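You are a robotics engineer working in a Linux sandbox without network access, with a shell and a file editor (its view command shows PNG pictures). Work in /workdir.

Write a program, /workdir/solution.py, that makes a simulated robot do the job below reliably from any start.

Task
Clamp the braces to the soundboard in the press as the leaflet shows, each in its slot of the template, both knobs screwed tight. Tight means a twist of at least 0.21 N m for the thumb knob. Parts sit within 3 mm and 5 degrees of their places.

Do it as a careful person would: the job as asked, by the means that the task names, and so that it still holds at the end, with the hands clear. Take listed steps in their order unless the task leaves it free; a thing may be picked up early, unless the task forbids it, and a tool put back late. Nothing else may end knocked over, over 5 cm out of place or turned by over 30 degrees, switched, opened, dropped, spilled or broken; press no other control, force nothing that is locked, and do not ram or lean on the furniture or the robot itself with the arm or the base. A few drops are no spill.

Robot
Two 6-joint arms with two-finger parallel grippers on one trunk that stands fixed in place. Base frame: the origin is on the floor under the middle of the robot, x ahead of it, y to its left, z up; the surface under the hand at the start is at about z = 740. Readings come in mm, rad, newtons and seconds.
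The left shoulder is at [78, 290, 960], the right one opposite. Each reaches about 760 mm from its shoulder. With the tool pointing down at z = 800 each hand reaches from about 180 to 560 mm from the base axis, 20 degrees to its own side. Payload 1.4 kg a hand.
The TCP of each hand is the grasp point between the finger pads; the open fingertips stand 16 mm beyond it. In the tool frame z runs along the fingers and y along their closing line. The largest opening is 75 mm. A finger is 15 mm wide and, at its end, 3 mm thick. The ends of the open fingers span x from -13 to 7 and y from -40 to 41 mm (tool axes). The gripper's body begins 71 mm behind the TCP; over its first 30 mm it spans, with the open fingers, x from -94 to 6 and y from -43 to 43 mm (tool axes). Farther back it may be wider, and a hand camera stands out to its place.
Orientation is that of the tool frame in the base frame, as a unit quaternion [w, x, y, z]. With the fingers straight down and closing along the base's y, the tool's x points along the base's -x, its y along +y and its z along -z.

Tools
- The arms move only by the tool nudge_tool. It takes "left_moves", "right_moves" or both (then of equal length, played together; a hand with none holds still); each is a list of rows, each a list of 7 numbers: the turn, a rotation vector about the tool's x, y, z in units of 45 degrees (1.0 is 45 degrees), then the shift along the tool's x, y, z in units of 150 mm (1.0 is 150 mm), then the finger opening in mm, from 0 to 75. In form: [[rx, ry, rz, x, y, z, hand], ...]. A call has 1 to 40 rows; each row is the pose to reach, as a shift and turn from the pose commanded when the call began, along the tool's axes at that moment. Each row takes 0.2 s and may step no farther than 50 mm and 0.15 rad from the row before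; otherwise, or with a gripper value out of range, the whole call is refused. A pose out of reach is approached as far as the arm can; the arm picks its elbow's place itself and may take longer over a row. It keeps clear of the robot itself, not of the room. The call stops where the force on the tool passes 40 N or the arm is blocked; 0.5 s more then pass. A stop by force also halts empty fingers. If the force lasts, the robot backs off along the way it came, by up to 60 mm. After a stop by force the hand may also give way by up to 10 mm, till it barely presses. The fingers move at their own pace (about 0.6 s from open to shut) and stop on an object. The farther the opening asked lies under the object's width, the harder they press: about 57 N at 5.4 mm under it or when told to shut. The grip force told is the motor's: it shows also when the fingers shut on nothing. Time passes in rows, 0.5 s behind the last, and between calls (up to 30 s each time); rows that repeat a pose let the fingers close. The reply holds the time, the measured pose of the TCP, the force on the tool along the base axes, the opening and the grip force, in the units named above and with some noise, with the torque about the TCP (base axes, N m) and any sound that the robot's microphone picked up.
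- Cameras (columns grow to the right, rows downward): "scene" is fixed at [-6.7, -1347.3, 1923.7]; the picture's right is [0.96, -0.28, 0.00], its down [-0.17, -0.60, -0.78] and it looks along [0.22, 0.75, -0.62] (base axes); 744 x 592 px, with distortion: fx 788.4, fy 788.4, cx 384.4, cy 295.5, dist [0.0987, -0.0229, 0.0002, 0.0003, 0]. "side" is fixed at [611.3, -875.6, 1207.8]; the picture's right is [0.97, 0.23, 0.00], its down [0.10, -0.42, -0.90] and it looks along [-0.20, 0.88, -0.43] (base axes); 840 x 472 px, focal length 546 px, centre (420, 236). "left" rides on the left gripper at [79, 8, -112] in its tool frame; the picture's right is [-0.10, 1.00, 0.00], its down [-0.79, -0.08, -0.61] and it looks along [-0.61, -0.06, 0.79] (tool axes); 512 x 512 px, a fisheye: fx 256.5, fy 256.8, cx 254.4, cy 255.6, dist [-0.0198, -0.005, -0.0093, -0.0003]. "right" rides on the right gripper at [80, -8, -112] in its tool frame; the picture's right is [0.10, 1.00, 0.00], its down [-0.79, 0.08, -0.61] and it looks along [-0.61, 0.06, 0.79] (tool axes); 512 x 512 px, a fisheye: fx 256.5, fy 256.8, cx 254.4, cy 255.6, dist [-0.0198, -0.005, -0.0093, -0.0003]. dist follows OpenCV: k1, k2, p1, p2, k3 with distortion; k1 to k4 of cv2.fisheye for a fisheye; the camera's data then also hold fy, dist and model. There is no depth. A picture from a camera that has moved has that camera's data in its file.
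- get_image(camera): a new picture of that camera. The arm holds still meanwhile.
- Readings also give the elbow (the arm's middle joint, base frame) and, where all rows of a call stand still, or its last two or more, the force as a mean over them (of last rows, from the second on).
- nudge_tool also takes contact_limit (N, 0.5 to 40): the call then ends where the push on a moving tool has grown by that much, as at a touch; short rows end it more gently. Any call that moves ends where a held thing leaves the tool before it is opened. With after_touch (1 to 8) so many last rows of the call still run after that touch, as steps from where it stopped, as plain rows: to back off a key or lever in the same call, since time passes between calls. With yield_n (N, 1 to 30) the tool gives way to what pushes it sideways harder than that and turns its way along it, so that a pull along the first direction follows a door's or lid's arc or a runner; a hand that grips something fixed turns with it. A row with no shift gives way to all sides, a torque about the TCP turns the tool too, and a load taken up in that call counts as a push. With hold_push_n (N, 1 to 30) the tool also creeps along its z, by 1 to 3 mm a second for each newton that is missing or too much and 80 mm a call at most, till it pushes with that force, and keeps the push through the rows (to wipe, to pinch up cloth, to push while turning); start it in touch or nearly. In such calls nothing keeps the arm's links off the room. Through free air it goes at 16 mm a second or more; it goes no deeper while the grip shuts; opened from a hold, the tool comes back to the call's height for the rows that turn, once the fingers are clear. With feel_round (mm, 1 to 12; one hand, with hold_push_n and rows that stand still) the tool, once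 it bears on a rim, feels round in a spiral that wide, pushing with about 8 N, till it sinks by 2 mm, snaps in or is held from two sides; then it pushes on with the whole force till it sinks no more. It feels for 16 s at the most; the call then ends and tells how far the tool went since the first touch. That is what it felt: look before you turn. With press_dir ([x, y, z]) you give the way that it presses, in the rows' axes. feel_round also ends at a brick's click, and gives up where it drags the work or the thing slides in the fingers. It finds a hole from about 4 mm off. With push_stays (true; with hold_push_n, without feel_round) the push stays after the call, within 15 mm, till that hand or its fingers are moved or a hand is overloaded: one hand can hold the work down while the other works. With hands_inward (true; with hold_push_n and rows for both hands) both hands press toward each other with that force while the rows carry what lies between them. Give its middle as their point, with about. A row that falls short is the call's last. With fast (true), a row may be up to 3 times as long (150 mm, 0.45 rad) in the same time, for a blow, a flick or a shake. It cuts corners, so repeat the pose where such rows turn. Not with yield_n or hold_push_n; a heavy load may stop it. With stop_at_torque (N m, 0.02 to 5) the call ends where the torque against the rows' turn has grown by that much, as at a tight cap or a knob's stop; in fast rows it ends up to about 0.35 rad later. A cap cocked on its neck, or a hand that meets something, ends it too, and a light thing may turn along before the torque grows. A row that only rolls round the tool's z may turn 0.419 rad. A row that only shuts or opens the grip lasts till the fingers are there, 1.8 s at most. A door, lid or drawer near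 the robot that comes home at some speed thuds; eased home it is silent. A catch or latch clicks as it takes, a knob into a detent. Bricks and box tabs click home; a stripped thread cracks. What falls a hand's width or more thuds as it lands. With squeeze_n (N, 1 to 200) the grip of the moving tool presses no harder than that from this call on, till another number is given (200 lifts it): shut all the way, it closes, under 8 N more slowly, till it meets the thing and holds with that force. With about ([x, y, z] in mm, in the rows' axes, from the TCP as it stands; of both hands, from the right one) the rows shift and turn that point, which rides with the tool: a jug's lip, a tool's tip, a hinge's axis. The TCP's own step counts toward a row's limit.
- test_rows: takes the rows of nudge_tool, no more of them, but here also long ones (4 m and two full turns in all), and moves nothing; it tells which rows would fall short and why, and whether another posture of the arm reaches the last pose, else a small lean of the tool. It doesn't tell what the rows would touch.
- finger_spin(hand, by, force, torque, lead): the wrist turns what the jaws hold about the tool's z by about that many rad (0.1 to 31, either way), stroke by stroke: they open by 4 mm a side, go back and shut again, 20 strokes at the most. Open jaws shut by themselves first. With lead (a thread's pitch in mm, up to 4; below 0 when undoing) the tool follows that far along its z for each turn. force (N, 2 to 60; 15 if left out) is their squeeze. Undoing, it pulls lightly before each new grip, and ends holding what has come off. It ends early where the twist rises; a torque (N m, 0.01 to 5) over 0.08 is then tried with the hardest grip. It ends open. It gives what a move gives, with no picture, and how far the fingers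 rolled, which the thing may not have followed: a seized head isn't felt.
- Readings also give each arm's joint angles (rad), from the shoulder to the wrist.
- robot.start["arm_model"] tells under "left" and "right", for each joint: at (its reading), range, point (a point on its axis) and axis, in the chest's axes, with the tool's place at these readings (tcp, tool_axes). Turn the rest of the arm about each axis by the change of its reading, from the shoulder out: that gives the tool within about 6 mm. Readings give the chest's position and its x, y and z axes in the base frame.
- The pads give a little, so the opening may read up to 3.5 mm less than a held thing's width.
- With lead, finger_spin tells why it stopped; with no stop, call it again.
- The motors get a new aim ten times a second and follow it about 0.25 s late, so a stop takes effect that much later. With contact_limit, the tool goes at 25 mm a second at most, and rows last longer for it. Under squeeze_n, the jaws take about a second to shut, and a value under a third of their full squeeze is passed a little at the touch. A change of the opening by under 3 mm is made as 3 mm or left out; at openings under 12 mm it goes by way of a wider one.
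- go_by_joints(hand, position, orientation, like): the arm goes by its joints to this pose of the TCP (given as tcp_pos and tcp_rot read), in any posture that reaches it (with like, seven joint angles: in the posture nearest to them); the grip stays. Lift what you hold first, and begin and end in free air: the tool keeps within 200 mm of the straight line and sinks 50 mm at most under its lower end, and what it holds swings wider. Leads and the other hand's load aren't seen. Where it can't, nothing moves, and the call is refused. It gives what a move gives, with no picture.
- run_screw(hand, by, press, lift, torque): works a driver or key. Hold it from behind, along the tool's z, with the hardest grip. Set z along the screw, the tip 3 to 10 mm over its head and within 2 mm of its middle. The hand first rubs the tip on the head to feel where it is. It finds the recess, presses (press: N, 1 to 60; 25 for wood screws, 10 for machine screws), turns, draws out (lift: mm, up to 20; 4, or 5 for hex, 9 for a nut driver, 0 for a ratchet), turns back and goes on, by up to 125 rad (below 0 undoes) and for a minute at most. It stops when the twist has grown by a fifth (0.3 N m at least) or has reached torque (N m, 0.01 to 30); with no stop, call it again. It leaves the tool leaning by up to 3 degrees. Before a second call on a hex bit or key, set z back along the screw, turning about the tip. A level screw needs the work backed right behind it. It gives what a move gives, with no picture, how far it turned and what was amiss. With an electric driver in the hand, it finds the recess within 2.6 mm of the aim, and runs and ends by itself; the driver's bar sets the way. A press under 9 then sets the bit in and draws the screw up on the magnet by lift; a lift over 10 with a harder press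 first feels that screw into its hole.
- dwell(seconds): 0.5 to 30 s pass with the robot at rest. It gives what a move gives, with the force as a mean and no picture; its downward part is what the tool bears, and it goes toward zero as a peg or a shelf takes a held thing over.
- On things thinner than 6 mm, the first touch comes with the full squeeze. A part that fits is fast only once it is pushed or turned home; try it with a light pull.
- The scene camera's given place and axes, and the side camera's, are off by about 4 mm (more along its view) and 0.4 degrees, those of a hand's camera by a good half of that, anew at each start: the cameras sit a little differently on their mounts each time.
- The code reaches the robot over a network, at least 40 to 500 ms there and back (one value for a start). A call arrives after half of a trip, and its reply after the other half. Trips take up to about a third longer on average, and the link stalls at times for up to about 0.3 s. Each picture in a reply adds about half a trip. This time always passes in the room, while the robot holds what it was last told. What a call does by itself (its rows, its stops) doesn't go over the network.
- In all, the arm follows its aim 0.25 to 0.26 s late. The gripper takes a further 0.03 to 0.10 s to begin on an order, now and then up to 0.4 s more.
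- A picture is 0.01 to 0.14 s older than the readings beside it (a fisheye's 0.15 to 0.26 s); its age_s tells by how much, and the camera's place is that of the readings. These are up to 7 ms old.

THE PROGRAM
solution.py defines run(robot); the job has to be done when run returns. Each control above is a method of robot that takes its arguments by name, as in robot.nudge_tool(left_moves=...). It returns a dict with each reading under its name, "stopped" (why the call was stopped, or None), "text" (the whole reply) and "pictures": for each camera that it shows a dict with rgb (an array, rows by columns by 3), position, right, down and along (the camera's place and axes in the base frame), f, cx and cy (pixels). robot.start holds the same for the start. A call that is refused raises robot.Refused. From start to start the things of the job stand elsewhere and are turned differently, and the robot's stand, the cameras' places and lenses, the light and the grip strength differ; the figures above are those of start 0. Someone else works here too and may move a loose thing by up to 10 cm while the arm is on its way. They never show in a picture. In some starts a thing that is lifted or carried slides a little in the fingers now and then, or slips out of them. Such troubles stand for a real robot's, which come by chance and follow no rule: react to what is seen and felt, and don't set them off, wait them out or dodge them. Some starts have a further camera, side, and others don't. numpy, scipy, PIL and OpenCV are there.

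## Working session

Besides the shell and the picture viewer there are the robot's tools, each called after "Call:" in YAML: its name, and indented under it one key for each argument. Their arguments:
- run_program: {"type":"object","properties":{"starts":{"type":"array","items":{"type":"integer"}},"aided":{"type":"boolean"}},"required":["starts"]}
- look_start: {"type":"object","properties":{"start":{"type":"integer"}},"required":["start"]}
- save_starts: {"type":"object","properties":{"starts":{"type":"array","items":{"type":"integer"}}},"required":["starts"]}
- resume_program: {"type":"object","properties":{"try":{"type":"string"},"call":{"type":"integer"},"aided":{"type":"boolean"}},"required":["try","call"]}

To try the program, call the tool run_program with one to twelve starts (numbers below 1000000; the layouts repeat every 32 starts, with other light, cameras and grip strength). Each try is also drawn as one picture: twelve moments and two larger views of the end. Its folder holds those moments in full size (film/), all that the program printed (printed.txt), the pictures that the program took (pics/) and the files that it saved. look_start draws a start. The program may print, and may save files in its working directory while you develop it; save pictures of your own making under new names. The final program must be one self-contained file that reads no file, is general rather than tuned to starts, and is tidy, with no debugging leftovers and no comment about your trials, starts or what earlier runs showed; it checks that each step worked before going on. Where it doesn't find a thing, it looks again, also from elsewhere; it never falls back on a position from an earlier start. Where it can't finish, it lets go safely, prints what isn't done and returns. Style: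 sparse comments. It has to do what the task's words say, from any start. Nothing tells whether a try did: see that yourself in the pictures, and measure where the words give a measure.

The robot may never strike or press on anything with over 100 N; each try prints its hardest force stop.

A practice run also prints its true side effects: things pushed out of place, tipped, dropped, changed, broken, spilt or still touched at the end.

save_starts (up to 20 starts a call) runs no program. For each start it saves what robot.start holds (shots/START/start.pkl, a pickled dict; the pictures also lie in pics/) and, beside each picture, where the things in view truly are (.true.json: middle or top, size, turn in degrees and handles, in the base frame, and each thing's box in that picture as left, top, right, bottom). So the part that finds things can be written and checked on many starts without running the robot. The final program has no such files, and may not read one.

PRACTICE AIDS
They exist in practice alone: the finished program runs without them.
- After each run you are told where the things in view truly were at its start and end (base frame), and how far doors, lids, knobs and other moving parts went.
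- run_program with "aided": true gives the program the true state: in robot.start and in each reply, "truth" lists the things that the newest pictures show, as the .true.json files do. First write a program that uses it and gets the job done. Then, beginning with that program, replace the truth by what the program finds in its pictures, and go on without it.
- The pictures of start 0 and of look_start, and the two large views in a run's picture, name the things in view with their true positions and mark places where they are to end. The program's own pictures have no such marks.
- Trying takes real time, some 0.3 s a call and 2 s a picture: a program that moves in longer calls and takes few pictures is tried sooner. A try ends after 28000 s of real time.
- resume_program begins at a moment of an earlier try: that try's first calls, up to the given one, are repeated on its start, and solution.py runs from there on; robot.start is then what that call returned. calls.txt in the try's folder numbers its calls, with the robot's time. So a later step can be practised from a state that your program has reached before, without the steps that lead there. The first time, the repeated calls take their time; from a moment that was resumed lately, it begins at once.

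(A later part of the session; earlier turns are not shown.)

```bash
cd /workdir && ls && ls src dev runs && cat mk.sh && wc -l src/*.py dev/*.py && cat src/a_geom.py src/b_vision.py
```

```text
__pycache__
dev
lib.py
mk.sh
pics
runs
shots
solution.py
src
start0
summ.py
t1.py
t10.py
t11.py
t12.py
t13.py
t14.py
t15.py
t2.py
t3.py
t4.py
t5.py
t6.py
t7.py
t8.py
t9.py
v1.png
v2.png
v3.png
dev:
armdata.pkl
d.py
e.py
ex1.py
ex2.py
ex3.py
ex4.py
explore_base.py
hook.py
kin.py
lay.py
load.py
masks75.pkl
mount.pkl
parts_ba.pkl
pfit.py
plot.py
press_ba.pkl
vis.py
x1.py
x2.py
x3.py

runs:
003_start2
004_start2
004_start23
005_start23
006_start23
007_start0
007_start11
007_start12
007_start16
007_start20
007_start22
007_start24
007_start25
007_start26
007_start29
007_start5
007_start8
008_start0
008_start5
009_start0
009_start11
009_start5

src:
a_geom.py
b_vision.py
c_shapes.py
d_arm.py
e_find.py
f_bench.py
g_plan.py
h_hands.py
#!/bin/bash
cd /workdir; if [ -n "$1" ]; then cat src/*.py dev/hook.py dev/$1.py > solution.py; else cat src/*.py > solution.py; fi
if [ -n "$2" ]; then python3 - "$2" <<'PY'
import sys,zlib,base64,pickle
d=open('runs/'+sys.argv[1],'rb').read(); print('resume at call',pickle.loads(d)[0])
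open('solution.py','a').write('\nSTATE = %r\n'%base64.b64encode(zlib.compress(d)))
PY
fi
python3 -m py_compile solution.py && wc -l solution.py
  193 src/a_geom.py
  174 src/b_vision.py
  146 src/c_shapes.py
  226 src/d_arm.py
  146 src/e_find.py
  125 src/f_bench.py
   91 src/g_plan.py
   61 src/h_hands.py
   57 dev/d.py
   25 dev/e.py
   35 dev/ex1.py
   54 dev/ex2.py
   41 dev/ex3.py
   35 dev/ex4.py
   81 dev/explore_base.py
  129 dev/hook.py
   84 dev/kin.py
   14 dev/lay.py
   33 dev/load.py
   23 dev/pfit.py
   20 dev/plot.py
  211 dev/vis.py
   36 dev/x1.py
   79 dev/x2.py
   26 dev/x3.py
 2145 total
"""Clamps the braces to the soundboard in the press, guided by the two hand cameras."""
import itertools

import cv2
import numpy as np
from scipy.interpolate import CubicSpline
from scipy.spatial.transform import Rotation

DEG = np.pi / 180
TABLE = 740.0
UP = np.array([0.0, 0.0, 1.0])


class Trouble(Exception):
    """A step that did not work out."""


# Geometry

def unit(v):
    v = np.asarray(v, float)
    return v / np.linalg.norm(v, axis=-1, keepdims=True)


def rot(v):
    return cv2.Rodrigues(np.array(v, float))[0]


def rvec(R):
    return Rotation.from_matrix(R).as_rotvec()


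def rx(a):
    c, s = np.cos(a), np.sin(a)
    return np.array([[1, 0, 0], [0, c, -s], [0, s, c]])


def ry(a):
    c, s = np.cos(a), np.sin(a)
    return np.array([[c, 0, s], [0, 1, 0], [-s, 0, c]])


def rz(a):
    c, s = np.cos(a), np.sin(a)
    return np.array([[c, -s, 0], [s, c, 0], [0, 0, 1]])


def pose(R=None, p=(0, 0, 0)):
    T = np.eye(4)
    if R is not None:
        T[:3, :3] = R
    T[:3, 3] = p
    return T


def shift(x=0.0, y=0.0, z=0.0):
    return pose(None, (x, y, z))


def flat(x=0.0, y=0.0, z=0.0, yaw=0.0):
    return pose(rz(yaw), (x, y, z))


def yaw_of(T):
    return np.arctan2(T[1, 0], T[0, 0])


def tilt_of(T):
    return np.arccos(np.clip(T[2, 2], -1, 1))


def inv(T):
    return pose(T[:3, :3].T, -T[:3, :3].T @ T[:3, 3])


def apply(T, P):
    return np.asarray(P, float) @ T[:3, :3].T + T[:3, 3]


def twist(x):
    return pose(rot(x[:3]), x[3:6])


def untwist(T):
    return np.r_[rvec(T[:3, :3]), T[:3, 3]]


def adjoint(T):
    """Carries a twist from the frame T to the frame that T is given in."""
    R, p = T[:3, :3], T[:3, 3]
    A = np.zeros((6, 6))
    A[:3, :3] = A[3:, 3:] = R
    A[3:, :3] = np.array([[0, -p[2], p[1]], [p[2], 0, -p[0]], [-p[1], p[0], 0]]) @ R
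    return A


def spread(turn, move):
    """Covariance of a twist from deviations in degrees and mm."""
    return np.diag(np.r_[np.ones(3) * turn * DEG, np.ones(3) * move] ** 2)


def carried(cov, T):
    A = adjoint(T)
    return A @ cov @ A.T


def apart(A, B):
    return float(np.linalg.norm(A[:2, 3] - B[:2, 3]))


def rect(a, b, x=0.0, y=0.0, turn=0.0):
    return np.array([[-a, -b], [a, -b], [a, b], [-a, b]]) / 2 @ rz(turn)[:2, :2].T + [x, y]


def circle(r, x=0.0, y=0.0, n=48):
    a = np.arange(n) * 2 * np.pi / n
    return np.c_[x + r * np.cos(a), y + r * np.sin(a)]


def lifted(poly, z):
    return np.c_[poly, np.full(len(poly), z)]


def resample(poly, step, gap=0.0):
    """Points along a closed polygon with their tangents, kept a gap away from its corners."""
    d = np.roll(poly, -1, 0) - poly
    seg = np.linalg.norm(d, axis=1)
    a, tan, seg = poly[seg > 1e-6], unit(d[seg > 1e-6]), seg[seg > 1e-6]
    ends = np.r_[0, np.cumsum(seg)]
    n = max(1, round(ends[-1] / step))
    s = (np.arange(n) + .5) * ends[-1] / n
    sharp = ends[:-1][(tan * np.roll(tan, 1, 0)).sum(1) < .8]
    if gap and len(sharp):
        s = s[np.abs(s[:, None] - np.r_[sharp, sharp + ends[-1]]).min(1) > gap]
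    i = np.searchsorted(ends, s) - 1
    return a[i] + tan[i] * (s - ends[i])[:, None], tan[i]


# Arm kinematics

SIDE = {'left': 1, 'right': -1}
SHOULDER = {hand: np.array([60.0, 300.0 * side, 960.0]) for hand, side in SIDE.items()}
UPPER, FORE, WRIST = 264.0, float(np.hypot(245, 60)), 74.0
CRANK = float(np.arctan2(60, 245))
TOOL = np.array([44.0, 0.0, 166.3])
Q_MIN = np.array([-2.583, -1.536, 0.035, -1.536, 0.035, -2.059]) + .02
Q_MAX = np.array([3.019, 2.059, 3.054, 1.536, 3.107, 2.059]) - .02
Q_MIN[2] = CRANK + .12
DOWN = np.diag([-1.0, 1.0, -1.0])


def chain(hand, q):
    """Tool pose, joint points and joint axes for six joint angles."""
    s = SIDE[hand]
    R = rz(-s * q[0])
    p0 = SHOULDER[hand]
    p1 = p0 + R[:, 0] * 20
    y = R[:, 1]
    R = R @ ry(q[1])
    p2 = p1 + R[:, 2] * UPPER
    R = R @ ry(q[2] - np.pi / 2)
    p3 = p2 + R @ [245, 0, 60]
    R = R @ ry(q[3] - np.pi / 2)
    p4 = p3 - R[:, 2] * WRIST
    roll = s * R[:, 0]
    R = R @ rx(s * (q[4] - np.pi / 2))
    spin = s * R[:, 2]
    R = R @ rz(s * q[5]) @ DOWN
    return pose(R, p4 + R @ TOOL), np.array([p0, p1, p2, p3, p4, p4]), np.array([-s * UP, y, y, y, roll, spin])


def joints(hand, T):
    """Joint angles for tool poses (any leading axes), and the mm of stretch that the arm has left."""
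    s = SIDE[hand]
    R = T[..., :3, :3]
    w = T[..., :3, 3] - R @ TOOL - SHOULDER[hand]
    a = np.arctan2(w[..., 1], w[..., 0])
    c, n = np.cos(a)[..., None], np.sin(a)[..., None]
    out, across = c * R[..., 0, :] + n * R[..., 1, :], c * R[..., 1, :] - n * R[..., 0, :]
    pitch = np.arctan2(-out[..., 2], -R[..., 2, 2])
    roll = np.arcsin(np.clip(across[..., 2], -1, 1))
    spin = np.arctan2(-across[..., 0], across[..., 1])
    u = np.hypot(w[..., 0], w[..., 1]) - 20 + WRIST * np.sin(pitch)
    v = w[..., 2] + WRIST * np.cos(pitch)
    d = np.hypot(u, v)
    bend = np.arccos(np.clip((d * d - UPPER ** 2 - FORE ** 2) / (2 * UPPER * FORE), -1, np.cos(.12)))
    lift = np.arctan2(u, v) - np.arctan2(FORE * np.sin(bend), UPPER + FORE * np.cos(bend))
    q = [-s * a, lift, bend + CRANK, pitch + np.pi - lift - bend - CRANK, np.pi / 2 + s * roll, s * spin]
    return np.stack(q, -1), UPPER + FORE - d


def screws(points, axes):
    return np.vstack([axes.T, np.cross(points, axes).T])


# Pictures and edges

GAMMA = 1.75


class Picture:
    """A fisheye picture. T is the camera's pose, cov its uncertainty, free the pixels that are not covered."""

    def __init__(self, data):
        self.img = np.ascontiguousarray(data['rgb'], np.float32)
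        self.f = np.array([data['f'], data['fy']], float)
        self.c = np.array([data['cx'], data['cy']], float)
        self.k = np.array(data['dist'], float)
        h, w = self.img.shape[:2]
        self.free = (np.hypot(*np.meshgrid(np.arange(w) - self.c[0], np.arange(h) - self.c[1])) < 1.02 * self.f[0]).astype(np.uint8)
        self.T, self.cov = np.eye(4), np.zeros((6, 6))

    def stretch(self, angle):
        u, k = np.minimum(angle, 1.3) ** 2, self.k
        return 1 + u * (k[0] + u * (k[1] + u * (k[2] + u * k[3])))

    def lens(self, P):
        r = np.hypot(P[:, 0], P[:, 1]) + 1e-9
        angle = np.arctan2(r, P[:, 2])
        return P[:, :2] * (angle * self.stretch(angle) / r)[:, None] * self.f + self.c

    def project(self, P):
        return self.lens(apply(inv(self.T), np.reshape(P, (-1, 3))))

    def on_plane(self, uv, z):
        d = (np.reshape(uv, (-1, 2)) - self.c) / self.f
        angle = r = np.hypot(d[:, 0], d[:, 1]) + 1e-9
        for _ in range(5):
            angle = r / self.stretch(angle)
        ray = np.c_[d * (np.sin(angle) / r)[:, None], np.cos(angle)] @ self.T[:3, :3].T
        return self.T[:3, 3] + ray * ((z - self.T[2, 3]) / np.minimum(ray[:, 2], -1e-3))[:, None]

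    def sample(self, uv, img=None, mode=cv2.INTER_LINEAR):
        uv = np.asarray(uv, np.float32)
        return cv2.remap(self.img if img is None else img, uv[..., 0], uv[..., 1], mode)

    def ortho(self, T, xs, ys):
        """Colours on a grid in the plane of T, and where they are seen."""
        X, Y = np.meshgrid(xs, ys)
        uv = self.project(apply(T, np.c_[X.ravel(), Y.ravel(), np.zeros(X.size)])).reshape(*X.shape, 2)
        return self.sample(uv), self.sample(uv, self.free, cv2.INTER_NEAREST) > 0

    def shadow(self, lumps, C, grow=0):
        """The pixels covered by convex lumps of points that lie at C in the camera's frame."""
        mask = np.zeros_like(self.free)
        for points in lumps:
            uv = np.clip(self.lens(apply(C, points)), -900, 1400)
            cv2.fillConvexPoly(mask, cv2.convexHull(np.round(uv * 8).astype(np.int32)), 1, shift=3)
        return cv2.dilate(mask, cv2.getStructuringElement(cv2.MORPH_ELLIPSE, (2 * grow + 1,) * 2))

    def without(self, mask):
        pic = object.__new__(Picture)
        pic.__dict__.update(self.__dict__, free=self.free & (mask == 0))
        return pic


class Edges:
    """Points on a body's edges: place, tangent, the normals of both faces, colour step and kind."""
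    OUTLINE, MARK, LINE = range(3)

    def __init__(self, P, T, N1, N2, w, kind):
        self.P, self.T, self.N1, self.N2, self.w = (np.broadcast_to(np.asarray(a, float), (len(P), 3)) for a in (P, T, N1, N2, w))
        self.kind = np.broadcast_to(kind, len(P))

    def fields(self):
        return self.P, self.T, self.N1, self.N2, self.w, self.kind

    def __add__(self, other):
        return Edges(*map(np.concatenate, zip(self.fields(), other.fields())))

    def __getitem__(self, keep):
        return Edges(*(a[keep] for a in self.fields()))

    def raised(self, z):
        return Edges(self.P + UP * z, *self.fields()[1:])

    def coloured(self, w):
        return Edges(*self.fields()[:4], w, self.kind)


def ring(poly, z, w, kind=Edges.MARK, step=3.0, up=1.0):
    """Edges along a level polygon that has its matter on the left."""
    p, t = resample(poly, step, 1.0)
    return Edges(lifted(p, z), lifted(t, 0), UP * up, lifted(t[:, ::-1] * [1, -1], 0), w, kind)


def prism(poly, z0, z1, w, step=3.0):
    return ring(poly, z1, w, Edges.OUTLINE, step) + ring(poly, z0, w, Edges.OUTLINE, step, -1.0)


def stroke(a, b, n, facing, out, w, kind=Edges.MARK):
    return Edges(np.linspace(a, b, n), unit(np.subtract(b, a)), facing, out, w, kind)


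def block(a, b, z0, z1, w, step=2.0):
    edges = ring(rect(a, b), z1, w, Edges.MARK, step) + ring(rect(a, b), z0, w, Edges.OUTLINE, step, -1.0)
    for x, y in rect(a, b):
        n = max(2, round((z1 - z0) / step) - 1)
        edges += stroke((x, y, z0 + 1.5), (x, y, z1 - 1.5), n, (np.sign(x), 0, 0), (0, np.sign(y), 0), w, Edges.OUTLINE)
    return edges


def locate(pic, E, C):
    """Indices, pixels, outward normals and pose derivatives of the edges that face the camera."""
    eye = inv(C)[:3, 3] - E.P
    one, two = (eye * E.N1).sum(1) > 0, (eye * E.N2).sum(1) > 0
    X = apply(C, E.P)
    uv = pic.lens(X)
    free = pic.sample(uv[None], pic.free, cv2.INTER_NEAREST)[0] > 0
    idx = np.flatnonzero(np.where(E.kind == Edges.OUTLINE, one != two, one) & free)
    X, uv = X[idx], uv[idx]
    D = np.stack([(pic.lens(X + e) - uv) / .01 for e in np.eye(3) * .01], 2) @ C[:3, :3]
    n = unit(np.einsum('nij,nj->ni', D, E.T[idx])[:, ::-1] * [1, -1] + 1e-12)
    g = np.einsum('ni,nij->nj', n, D)
    out = E.N2[idx] + E.N1[idx] * (E.kind[idx] == Edges.OUTLINE)[:, None]
    sign = np.where((g * out).sum(1) < 0, -1.0, 1.0)[:, None]
    return idx, uv, n * sign, np.c_[np.cross(E.P[idx], g), g] * sign


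def find_edges(pic, uv, n, w, line, reach):
    """Offset along n and strength of the best colour step, or dark line, near each pixel; where w is zero any step counts."""
    s = np.arange(-reach - 1.5, reach + 1.6, .5)
    grid = uv[:, None] + s[None, :, None] * n[:, None]
    along = n[:, None, ::-1] * [1, -1]
    v = sum(pic.sample(grid + k * along) for k in (-1.2, 0, 1.2)) / 3
    if reach < 4:
        level = v.mean(1, keepdims=True) + 5
        v = level * (v / level) ** GAMMA / GAMMA
    v = v[:, :-2] * .25 + v[:, 1:-1] * .5 + v[:, 2:] * .25
    step = np.where(line[:, None, None], v[:, :-4] + v[:, 4:] - 2 * v[:, 2:-2], (v[:, :-4] + v[:, 1:-3] - v[:, 3:-1] - v[:, 4:]) / 2)
    score = np.where(w.any(1)[:, None], np.einsum('nsc,nc->ns', step, w), .6 * np.linalg.norm(step, axis=2))
    s = s[3:-3]
    free = pic.sample(grid[:, 3:-3], pic.free, cv2.INTER_NEAREST) > 0
    peak = np.zeros_like(free)
    peak[:, 1:-1] = (score[:, 1:-1] >= score[:, :-2]) & (score[:, 1:-1] > score[:, 2:]) & free[:, :-2] & free[:, 2:]
    i = np.arange(len(uv))
    j = np.clip((np.where(peak, score, 0) * np.exp(-(s / reach) ** 2)).argmax(1), 1, len(s) - 2)
    a, b, c = score[i, j - 1], score[i, j], score[i, j + 1]
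    return s[j] + .25 * np.clip((a - c) / np.minimum(a - 2 * b + c, -1e-6), -1, 1), np.where(peak[i, j], b, 0)


class Fit:
    """A body's pose C in the camera's frame, found from its edges; cov is the doubt about the guess, in the body's frame."""

    def __init__(self, pic, E, guess, cov, reach=None):
        self.C, self.info, self.cov, self.good, self.share = guess, np.zeros((6, 6)), cov, 0, 0.0
        prior = np.linalg.inv(cov)
        idx, uv, n, J = locate(pic, E, guess)
        if len(idx) < 8:
            return
        if reach is None:
            reach = min(36, 2.5 * np.sqrt(np.einsum('ni,ij,nj->n', J, cov, J).mean()))
        for reach in [r for r in (36, 25, 16, 10, 6, 4) if r < reach * 1.3] + [3, 2]:
            idx, uv, n, J = locate(pic, E, self.C)
            if len(idx) < 8:
                return
            off, strength = find_edges(pic, uv, n, E.w[idx], E.kind[idx] == Edges.LINE, reach)
            so_far, x = untwist(inv(guess) @ self.C), np.zeros(6)
            for soft in (reach * .6, reach * .3, reach * .2, max(reach * .12, .4)):
                weight = (strength > 3) / (1 + ((off - J @ x) / soft) ** 2) ** 2 / max(soft, .7) ** 2
                info = (J.T * weight) @ J
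                x = np.linalg.solve(info + prior, (J.T * weight) @ off - prior @ so_far)
            self.C = self.C @ twist(x)
        good = (strength > 3) & (np.abs(off - J @ x) < .8)
        self.info, self.cov = info, np.linalg.inv(info + prior)
        self.good, self.share = int(good.sum()), float(good.mean())
        self.seen, self.hits, self.strength = idx, good, strength
```

```bash
cd /workdir && cat src/c_shapes.py src/d_arm.py
```

```text
# The gripper

MOUNT = {'left': twist([-0.4965, -0.5479, 1.6022, 79.5, 7.6, -112.1]), 'right': twist([-0.5336, -0.4842, 1.4160, 79.7, -7.8, -112.2])}
FINGER = np.array([[16, -3, 2.6], [6, -12, 4.5], [-12, -29, 8], [-36, -52, 18], [-45, -92, 22], [-71, -92, 25]])  # z, back edge, thickness


def box_points(low, high, step):
    axes = [np.linspace(a, b, max(2, round((b - a) / step) + 1)) for a, b in zip(low, high)]
    P = np.stack(np.meshgrid(*axes), -1).reshape(-1, 3)
    return P[(np.isclose(P, low) | np.isclose(P, high)).any(1)]


def finger_lumps(width):
    lumps = []
    for side in (1, -1):
        for a, b in zip(FINGER, FINGER[1:]):
            levels = np.linspace(a, b, 4)
            lumps.append(np.array([(x, side * (width / 2 + y), z) for z, back, thick in levels
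                                   for x in np.linspace(back, 7, 4) for y in (0, thick)]))
    return lumps


BODY = [box_points((-94, -44, -101), (7, 44, -66), 15), box_points((-75, -30, -190), (-13, 30, -101), 30)]
CAMERA = box_points((66, -22, -138), (98, 22, -107), 15)


def finger_edges(width):
    edges = []
    for side in (1, -1):
        def at(x, y, z):
            return x, side * (width / 2 + y), z
        for a, b, n, out in ((at(6.7, 3.5, 11.5), at(6.7, 7.1, -9), 10, (0, side, 0)), (at(6.7, 11.7, -21.5), at(6.7, 23, -48.5), 10, (0, side, 0)),
                             (at(6.7, .6, 15.2), at(6.7, 1.4, 15.2), 3, UP), (at(-18, 0, -1), at(-38, 1.55, -21.6), 8, (0, -side, 0))):
            edges.append(stroke(a, b, n, (.6, 0, -.8), out, (-.3, -.6, -.1)))
    return sum(edges[1:], edges[0])


def pointing(heading, tilt=0.0, lean=0.0):
    """Tool axes: fingers down with the camera behind, tipped ahead by tilt and to the left by lean."""
    return rz(heading) @ ry(-tilt) @ rx(lean) @ DOWN


# The things

def eared(a, b, r, tip, half, ear_r):
    """Outline of a plate with round corners and an ear at each end."""
    arc = circle(1, n=24)[:7]
    quarter = np.vstack([[tip - ear_r, half - ear_r] + ear_r * arc, [a, half], [a - r, b - r] + r * arc])
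    upper = np.vstack([quarter, quarter[::-1] * [-1, 1]])
    return np.vstack([upper, -upper])


def guitar(inset):
    radii = np.array([118.1, 118.8, 119.4, 118.8, 114.2, 102.8, 85.3, 67.8, 59.8, 56.1, 55.1, 56.1, 59.5, 66.1, 75.0, 86.4, 97.8,
                      107.8, 115.5, 120.8, 122.9, 122.3, 120.6, 119.2, 118.5]) - inset
    radii = np.r_[radii, radii[-2::-1]]
    spline = CubicSpline(np.linspace(0, 240, len(radii)), radii, bc_type='periodic')
    return spline(np.arange(240))[:, None] * circle(1, n=240)


def tabbed(body, tip, half):
    upper = body[body[:, 1] > half + 1.5]
    upper = np.vstack([[tip, half], [upper[0, 0], half], upper, [upper[-1, 0], half], [-tip, half]])
    return np.vstack([upper, upper[::-1] * [1, -1]])


def slices(outline, z0, z1, step=12.0):
    """A plate cut into convex lumps."""
    p = np.vstack([resample(outline, 2.0)[0], outline])
    cuts = np.linspace(p[:, 0].min(), p[:, 0].max(), 2 + int(np.ptp(p[:, 0]) / step))
    strips = [p[(p[:, 0] >= a - 1) & (p[:, 0] <= b + 1)] for a, b in zip(cuts, cuts[1:])]
    return [np.vstack([lifted(s, z0), lifted(s, z1)]) for s in strips]


class Shape:
    """Edges to fit, lumps that hide what is behind, and boxes (x, y, half length, half width, top) to keep clear of."""

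    def __init__(self, name, edges, lumps, boxes, outline, top, holes=()):
        self.name, self.edges, self.lumps, self.boxes = name, edges, lumps, np.array(boxes, float)
        self.outline, self.top, self.holes = outline, top, holes


STUD, STUD_TOP = 131.0, 45.0
WOOD, PALE = (1, -1, 0), (.7, -.3, 0)
SOUND_HOLE = circle(23, 46)
STUD_HOLES = [circle(4.2, STUD), circle(4.2, -STUD)]
SLOTS = {'cross brace': [flat(88, 0, 0, 90 * DEG), flat(10, 0, 0, 90 * DEG)],
         'fan brace': [flat(-45, 0), flat(-45, -34, 0, 7 * DEG), flat(-45, 34, 0, -7 * DEG)],
         'tail block': [flat(-100, 0, 0, 90 * DEG)]}
SIZES = {'cross brace': (88, 9, 16), 'fan brace': (68, 7, 16), 'tail block': (40, 16, 16)}


def press_shape():
    outline = rect(328, 184)
    edges = prism(outline, -20.6, 0, WOOD, 4) + ring(SOUND_HOLE, 0, (-.4, -.2, 0)) + ring(guitar(0), 0, (.4, .3, 0), Edges.LINE)
    boxes = [(0, 0, 164, 92, 0)] + [(s * x, 0, a, b, top) for s in (1, -1) for x, a, b, top in ((STUD, 4, 4, STUD_TOP), (154, 7, 21, 18))]
    return Shape('press', edges, slices(outline, -21, 0, 40), boxes, outline, 0, [SOUND_HOLE])


def board_shape():
    outline = tabbed(guitar(.3), 144, 14.1)
    edges = prism(outline, 0, 2, PALE) + ring(circle(22.7, 46)[::-1], 2, (.4, .2, 0), step=2.5)
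    for hole in STUD_HOLES:
        edges += ring(hole[::-1], 2, (.5, 0, 0), step=1.5)
    return Shape('soundboard', edges, slices(outline, 0, 2), [(0, 0, 120, 85, 2), (0, 0, 144, 14, 2)], outline, 2, [SOUND_HOLE])


def template_shape():
    outline = eared(112, 60, 12.8, 144, 15.2, 5.5)
    holes = [SOUND_HOLE] + [rect(SIZES[name][0] + 1, SIZES[name][1] + 1, *S[:2, 3], yaw_of(S)) for name in SLOTS for S in SLOTS[name]]
    edges = prism(outline, 1.5, 6.5, WOOD)
    for hole in holes + STUD_HOLES:
        edges += prism(hole[::-1], 1.5, 6.5, WOOD, 2.5)
    return Shape('template', edges, slices(outline, 0, 7), [(0, 0, 112, 60, 7), (0, 0, 144, 15, 7)], outline, 7, holes)


def caul_shape():
    outline, haze = eared(117, 50, 12.6, 160, 17, 5), (.8, -.5, .6)
    edges = ring(outline, 8.4, haze) + block(168, 20, 8, 33, (1, -.5, -.5), 3)
    for hole in STUD_HOLES:
        edges += ring(hole[::-1], 8.4, haze, step=1.5)
    boxes = [(0, 0, 117, 50, 8), (0, 0, 160, 17, 8), (0, 0, 84, 10, 34)]
    return Shape('caul', edges, slices(rect(168, 20), 8, 34, 30), boxes, rect(168, 20), 30)


def block_shape(name, a, b, h):
    outline = rect(a, b)
    return Shape(name, block(a, b, 0, h, (1, -.55, -.1), 1.5), [np.vstack([lifted(outline, 0), lifted(outline, h)])], [(0, 0, a / 2, b / 2, h)], outline, h)


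def knob_shape():
    outline = circle(15.7, n=12)
    edges = prism(circle(15.2), 8, 17, (.4, -1, .3), 1.5) + ring(circle(4.3)[::-1], 17, (.3, .3, .3), step=1.0)
    return Shape('knob', edges, [np.vstack([lifted(outline, 0), lifted(outline, 17)])], [(0, 0, 14, 14, 17)], outline, 17)


def rest_shape():
    outline = rect(164, 80, -15)
    return Shape('rest', None, slices(outline, 0, 24, 60), [(59, 0, 8, 40, 24), (-89, 0, 8, 40, 24), (-15, 0, 70, 15, 10)], outline, 24)


PRESS, BOARD, TEMPLATE, CAUL, KNOB, REST = press_shape(), board_shape(), template_shape(), caul_shape(), knob_shape(), rest_shape()
UPRIGHT = {name: block_shape(name, a, b, h) for name, (a, b, h) in SIZES.items()}
LYING = {name: block_shape(name, a, h, b) for name, (a, b, h) in SIZES.items() if b < h}


# The arms

class Model:
    """Where a hand truly is: the read chain with a displaced base, joint offsets, sag, gains and a camera mount."""
    DOUBT = np.r_[np.array([1, 1, 2]) * DEG, 8, 8, 8, np.array([2.5] * 5 + [1, 1, 4, 4] + [.2] * 6 + [.2] * 3) * DEG, .7, .7, .7]
    PLAY = np.array([.13, .04, .04, .06, .13, .13]) * DEG

    def __init__(self, hand):
        self.hand, self.mount = hand, MOUNT[hand]
        self.par, self.cov = np.zeros(len(self.DOUBT)), np.diag(self.DOUBT ** 2)

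    def load(self, q):
        """Gravity's torque on each joint, roughly."""
        T, p, axes = chain(self.hand, q)
        centres = np.array([(p[1] + p[2]) / 2, (p[2] + p[3]) / 2, p[3], p[4] + 40 * T[:3, 2]])
        masses = np.array([[1.2, 1, .4, 1], [0, 1, .4, 1], [0, 0, 0, 1], [0, 0, 0, 1]]) / 1000
        arms = centres[None] - p[1:5, None]
        return np.r_[0, ((axes[1:5, 1:2] * arms[..., 0] - axes[1:5, 0:1] * arms[..., 1]) * masses).sum(1), 0]

    def terms(self, q):
        return np.c_[np.eye(6)[:, 1:], np.diag(self.load(q))[:, 1:5], np.diag(q - [0, .8, 1.3, .7, 1.57, 0])]

    def base(self):
        return shift(*SHOULDER[self.hand]) @ twist(self.par[:6]) @ shift(*-SHOULDER[self.hand])

    def chain(self, q):
        T, p, axes = chain(self.hand, q + self.terms(q) @ self.par[6:-6])
        base = self.base()
        return base @ T, screws(apply(base, p), axes @ base[:3, :3].T)

    def tool(self, q):
        return self.chain(q)[0]

    def eye(self):
        return self.mount @ twist(self.par[-6:])

    def camera(self, q):
        """The camera's pose, its derivatives by the parameters, and its scatter from play, as twists in the room."""
        T, S = self.chain(q)
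        T = T @ self.eye()
        J = np.c_[adjoint(shift(*SHOULDER[self.hand])), S @ self.terms(q), adjoint(T)]
        return T, J, (S * self.PLAY ** 2) @ S.T + carried(spread(.04, .2), T)

    def solve(self, T):
        """The joint readings at which the tool is at T, or as near as the arm gets."""
        q = np.clip(joints(self.hand, T)[0], Q_MIN, Q_MAX)
        for _ in range(3):
            q = np.clip(joints(self.hand, T @ inv(self.tool(q)) @ chain(self.hand, q)[0])[0], Q_MIN, Q_MAX)
        return q


def calibrate(models, views, press):
    """Fits both arms' models and the press's place to views (hand, joints, fit, z); those with a z only tell level and height."""
    n = len(Model.DOUBT)
    prior = np.diag(np.r_[Model.DOUBT, Model.DOUBT, .3, 100, 100] ** -2.0)
    for _ in range(3):
        H, g = prior.copy(), -prior @ np.r_[models['left'].par, models['right'].par, 0, 0, 0]
        for hand, q, fit, z in views:
            T, J, scatter = models[hand].camera(q)
            seen = T @ fit.C
            X = press if z is None else flat(*seen[:2, 3], z, yaw_of(seen))
            A = adjoint(inv(X))
            cov = A @ scatter @ A.T + np.linalg.inv(fit.info + np.linalg.inv(spread(20, 200)))
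            if z is not None:
                cov += spread(np.array([.15, .15, 60]), [500, 500, .6])
            D = np.zeros((6, 2 * n + 3))
            D[:, (0 if hand == 'left' else n):][:, :n] = A @ J
            D[2:5, -3:] = -np.eye(3) * (z is None)
            r, W = untwist(inv(X) @ seen), np.linalg.inv(cov)
            predicted = cov + A @ J @ models[hand].cov @ J.T @ A.T
            W /= max(1, r @ np.linalg.solve(predicted, r) / 20)
            H += D.T @ W @ D
            g -= D.T @ W @ r
        cov = np.linalg.inv(H)
        x = cov @ g
        for hand, at in (('left', 0), ('right', n)):
            models[hand].par += x[at:at + n]
        press = press @ flat(x[-2], x[-1], 0, x[-3])
    cov = np.linalg.inv(H[:-3, :-3])
    models['left'].cov, models['right'].cov = cov[:n, :n], cov[n:, n:]
    return press


class Slipped(Trouble):
    """The fingers no longer hold what they held."""


class Arm:
    """Moves one arm by its joints and leads each of them past its friction."""
    SCATTER = np.array([.1, .16, .26, .2, .13, .13]) * DEG
    FRICTION, LOAD_FRICTION, SAG = np.array([[.49, .47, .69, .57, .76, .64], [0, .97, 0, 3.9, 5, 0], [0, .22, .22, .9, 5.5, 0]]) * DEG
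    SUBSETS = [np.array(s, bool) for s in itertools.product((0, 1), repeat=6)]

    def __init__(self, robot, hand):
        self.robot, self.hand, self.model = robot, hand, Model(hand)
        self.drag, self.bias = np.zeros(6), np.zeros(6)
        self.opening, self.held, self.fingers = 75.0, None, []
        self.note(robot.start)
        self.aim = self.q.copy()

    def note(self, reply):
        q = np.array(reply[self.hand + '_joint angles'], float)[[0, 1, 3, 4, 5, 6]]
        T, points, axes = chain(self.hand, q)
        J = np.cross(axes, T[:3, 3] - points).T
        miss = reply[self.hand + '_tcp_pos'] - T[:3, 3]
        self.q = q + np.linalg.solve(J.T @ J + np.eye(6) * 300 ** 2, J.T @ miss)
        self.width = float(reply[self.hand + '_width'])

    def tool(self):
        return self.model.tool(self.q)

    def anchor(self):
        """Sets the commanded pose to the present one; only in free air."""
        q = np.clip(self.q, Q_MIN, Q_MAX)
        T = chain(self.hand, q)[0]
        x, y, z, w = Rotation.from_matrix(T[:3, :3]).as_quat().tolist()
        self.note(self.robot.go_by_joints(hand=self.hand, position=T[:3, 3].tolist(), orientation=[w, x, y, z], like=np.insert(q, 2, 0).tolist()))
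        self.aim = q

    def send(self, aims, pace=1.0, **options):
        """Plays joint aims, with rows in between where a step would be too long."""
        path, last = [], self.aim
        for aim in np.clip(aims, Q_MIN, Q_MAX):
            poses = [chain(self.hand, q)[0] for q in np.linspace(last, aim, 5)]
            steps = np.array([untwist(inv(a) @ b) for a, b in zip(poses, poses[1:])])
            n = 4 * max(np.linalg.norm(steps[:, :3], axis=1).max() / .135, np.linalg.norm(steps[:, 3:], axis=1).max() / 44) / pace
            path += list(np.linspace(last, aim, int(n) + 2)[1:])
            last = aim
        while path:
            back, rows = inv(chain(self.hand, self.aim)[0]), []
            for q in path[:40]:
                x = untwist(back @ chain(self.hand, q)[0])
                if np.linalg.norm(x[:3]) > 2.9:
                    break
                rows.append([*(x[:3] / (45 * DEG)).tolist(), *(x[3:] / 150).tolist(), float(self.opening)])
            reply = self.robot.nudge_tool(**{self.hand + '_moves': rows}, **options)
            self.note(reply)
            self.aim, path = path[len(rows) - 1], path[len(rows):]
            if reply['stopped'] or 'out of reach' in reply['text']:
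                self.aim = self.q.copy()
                raise Trouble(f"the {self.hand} arm was stopped: {reply['stopped'] or 'out of reach'}")

    def led(self, q, way=0):
        """The aim that drags the joints to q while they move the given way, or rests them there."""
        load = self.model.load(q)
        return q + way * (self.FRICTION + self.LOAD_FRICTION * np.abs(load) + self.drag) - self.SAG * load + self.bias

    def leading(self, path):
        """Aims for joint waypoints, with the friction taken up beforehand."""
        aims, last = [], self.q
        for q in path:
            way = np.sign(q - last) * (np.abs(q - last) > .02 * DEG)
            aims += [self.led(last + (q - last) * .02, way), self.led(q, way)]
            last = q
        return aims, way

    def follow(self, path, pace=1.0, learn=True):
        aims, way = self.leading(path)
        self.send(aims + [aims[-1], self.led(path[-1])], pace)
        if learn:
            miss = np.clip(path[-1] - self.q, -.5 * DEG, .5 * DEG)
            self.drag = np.clip(self.drag + .1 * miss * way, -.25 * DEG, .5 * DEG)
            self.bias += .2 * miss * np.abs(way)

    def line(self, T, step=25.0):
        start = self.tool()
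        turn, move = rvec(T[:3, :3] @ start[:3, :3].T), T[:3, 3] - start[:3, 3]
        n = 1 + int(max(np.linalg.norm(move) / step, np.linalg.norm(turn) / .2))
        return [self.model.solve(pose(rot(turn * k / n) @ start[:3, :3], start[:3, 3] + move * k / n)) for k in range(1, n + 1)]

    def dipped(self, q, depth):
        """The joint angles that put the tool lower by the shoulder alone."""
        T, S = self.model.chain(q)
        return q - np.eye(6)[1] * depth / (adjoint(shift(*-T[:3, 3])) @ S)[5, 1]

    def correction(self, goal, point, weights, slide):
        """The weighted error of the tool at a point, and the step of those joints that mend it best."""
        T, S = self.model.chain(self.q)
        at, S = apply(T, point), adjoint(shift(*-apply(T, point))) @ S
        W = np.diag(np.asarray(weights, float) / [DEG, DEG, DEG, 1, 1, 1])
        if slide:
            dip = unit(W @ S[:, 1])
            W = W - slide * np.outer(dip, dip @ W)
        error, J = W @ np.r_[rvec(goal[:3, :3] @ T[:3, :3].T), apply(goal, point) - at], W @ S
        best = .7 * error @ error, np.zeros(6)
        for use in self.SUBSETS[1:]:
            step = np.zeros(6)
            step[use] = np.linalg.solve(J[:, use].T @ J[:, use] + np.eye(use.sum()) * 60, J[:, use].T @ error)
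            step = np.clip(self.q + step, Q_MIN, Q_MAX) - self.q
            cost = np.sum((error - J @ step) ** 2) + np.sum((J[:, use] * self.SCATTER[use]) ** 2) * .7
            best = min(best, (cost, step), key=lambda c: c[0])
        return float(np.linalg.norm(error)), best[1]

    def settle(self, goal, within=1.0, point=(0, 0, 12), weights=(.4, .4, .5, 1, 1, .8), slide=0.0, tries=5):
        """Creeps to a pose; slide is the share of the error along the shoulder's own arc that does not matter."""
        for _ in range(tries):
            error, step = self.correction(goal, point, weights, slide)
            if error < within or not step.any():
                break
            self.follow([self.q + step], .3)

    def grip(self, opening, **options):
        self.opening = float(np.clip(opening, 0, 75))
        self.send([self.aim] * 2, **options)

    def look(self):
        """A picture from this hand's camera, with the gripper masked."""
        pic = Picture(self.robot.get_image(camera=self.hand)['pictures'][self.hand])
        pic.q, pic.hand = self.q.copy(), self.hand
        if self.width > 70 and len(self.fingers) < 7:
            self.learn_mount(pic)
        self.place_camera(pic)
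        return pic.without(pic.shadow(finger_lumps(self.width) + BODY, inv(self.model.mount), 2))

    def place_camera(self, pic):
        pic.T, J, scatter = self.model.camera(pic.q)
        pic.cov = J @ self.model.cov @ J.T + scatter

    def learn_mount(self, pic):
        mount = MOUNT[self.hand]
        fit = Fit(pic, finger_edges(self.width), inv(mount), carried(spread(.2, 1.7), mount))
        if fit.share > .7:
            self.fingers.append(untwist(mount @ fit.C))
            self.model.mount = inv(twist(np.median(self.fingers, 0))) @ mount
```

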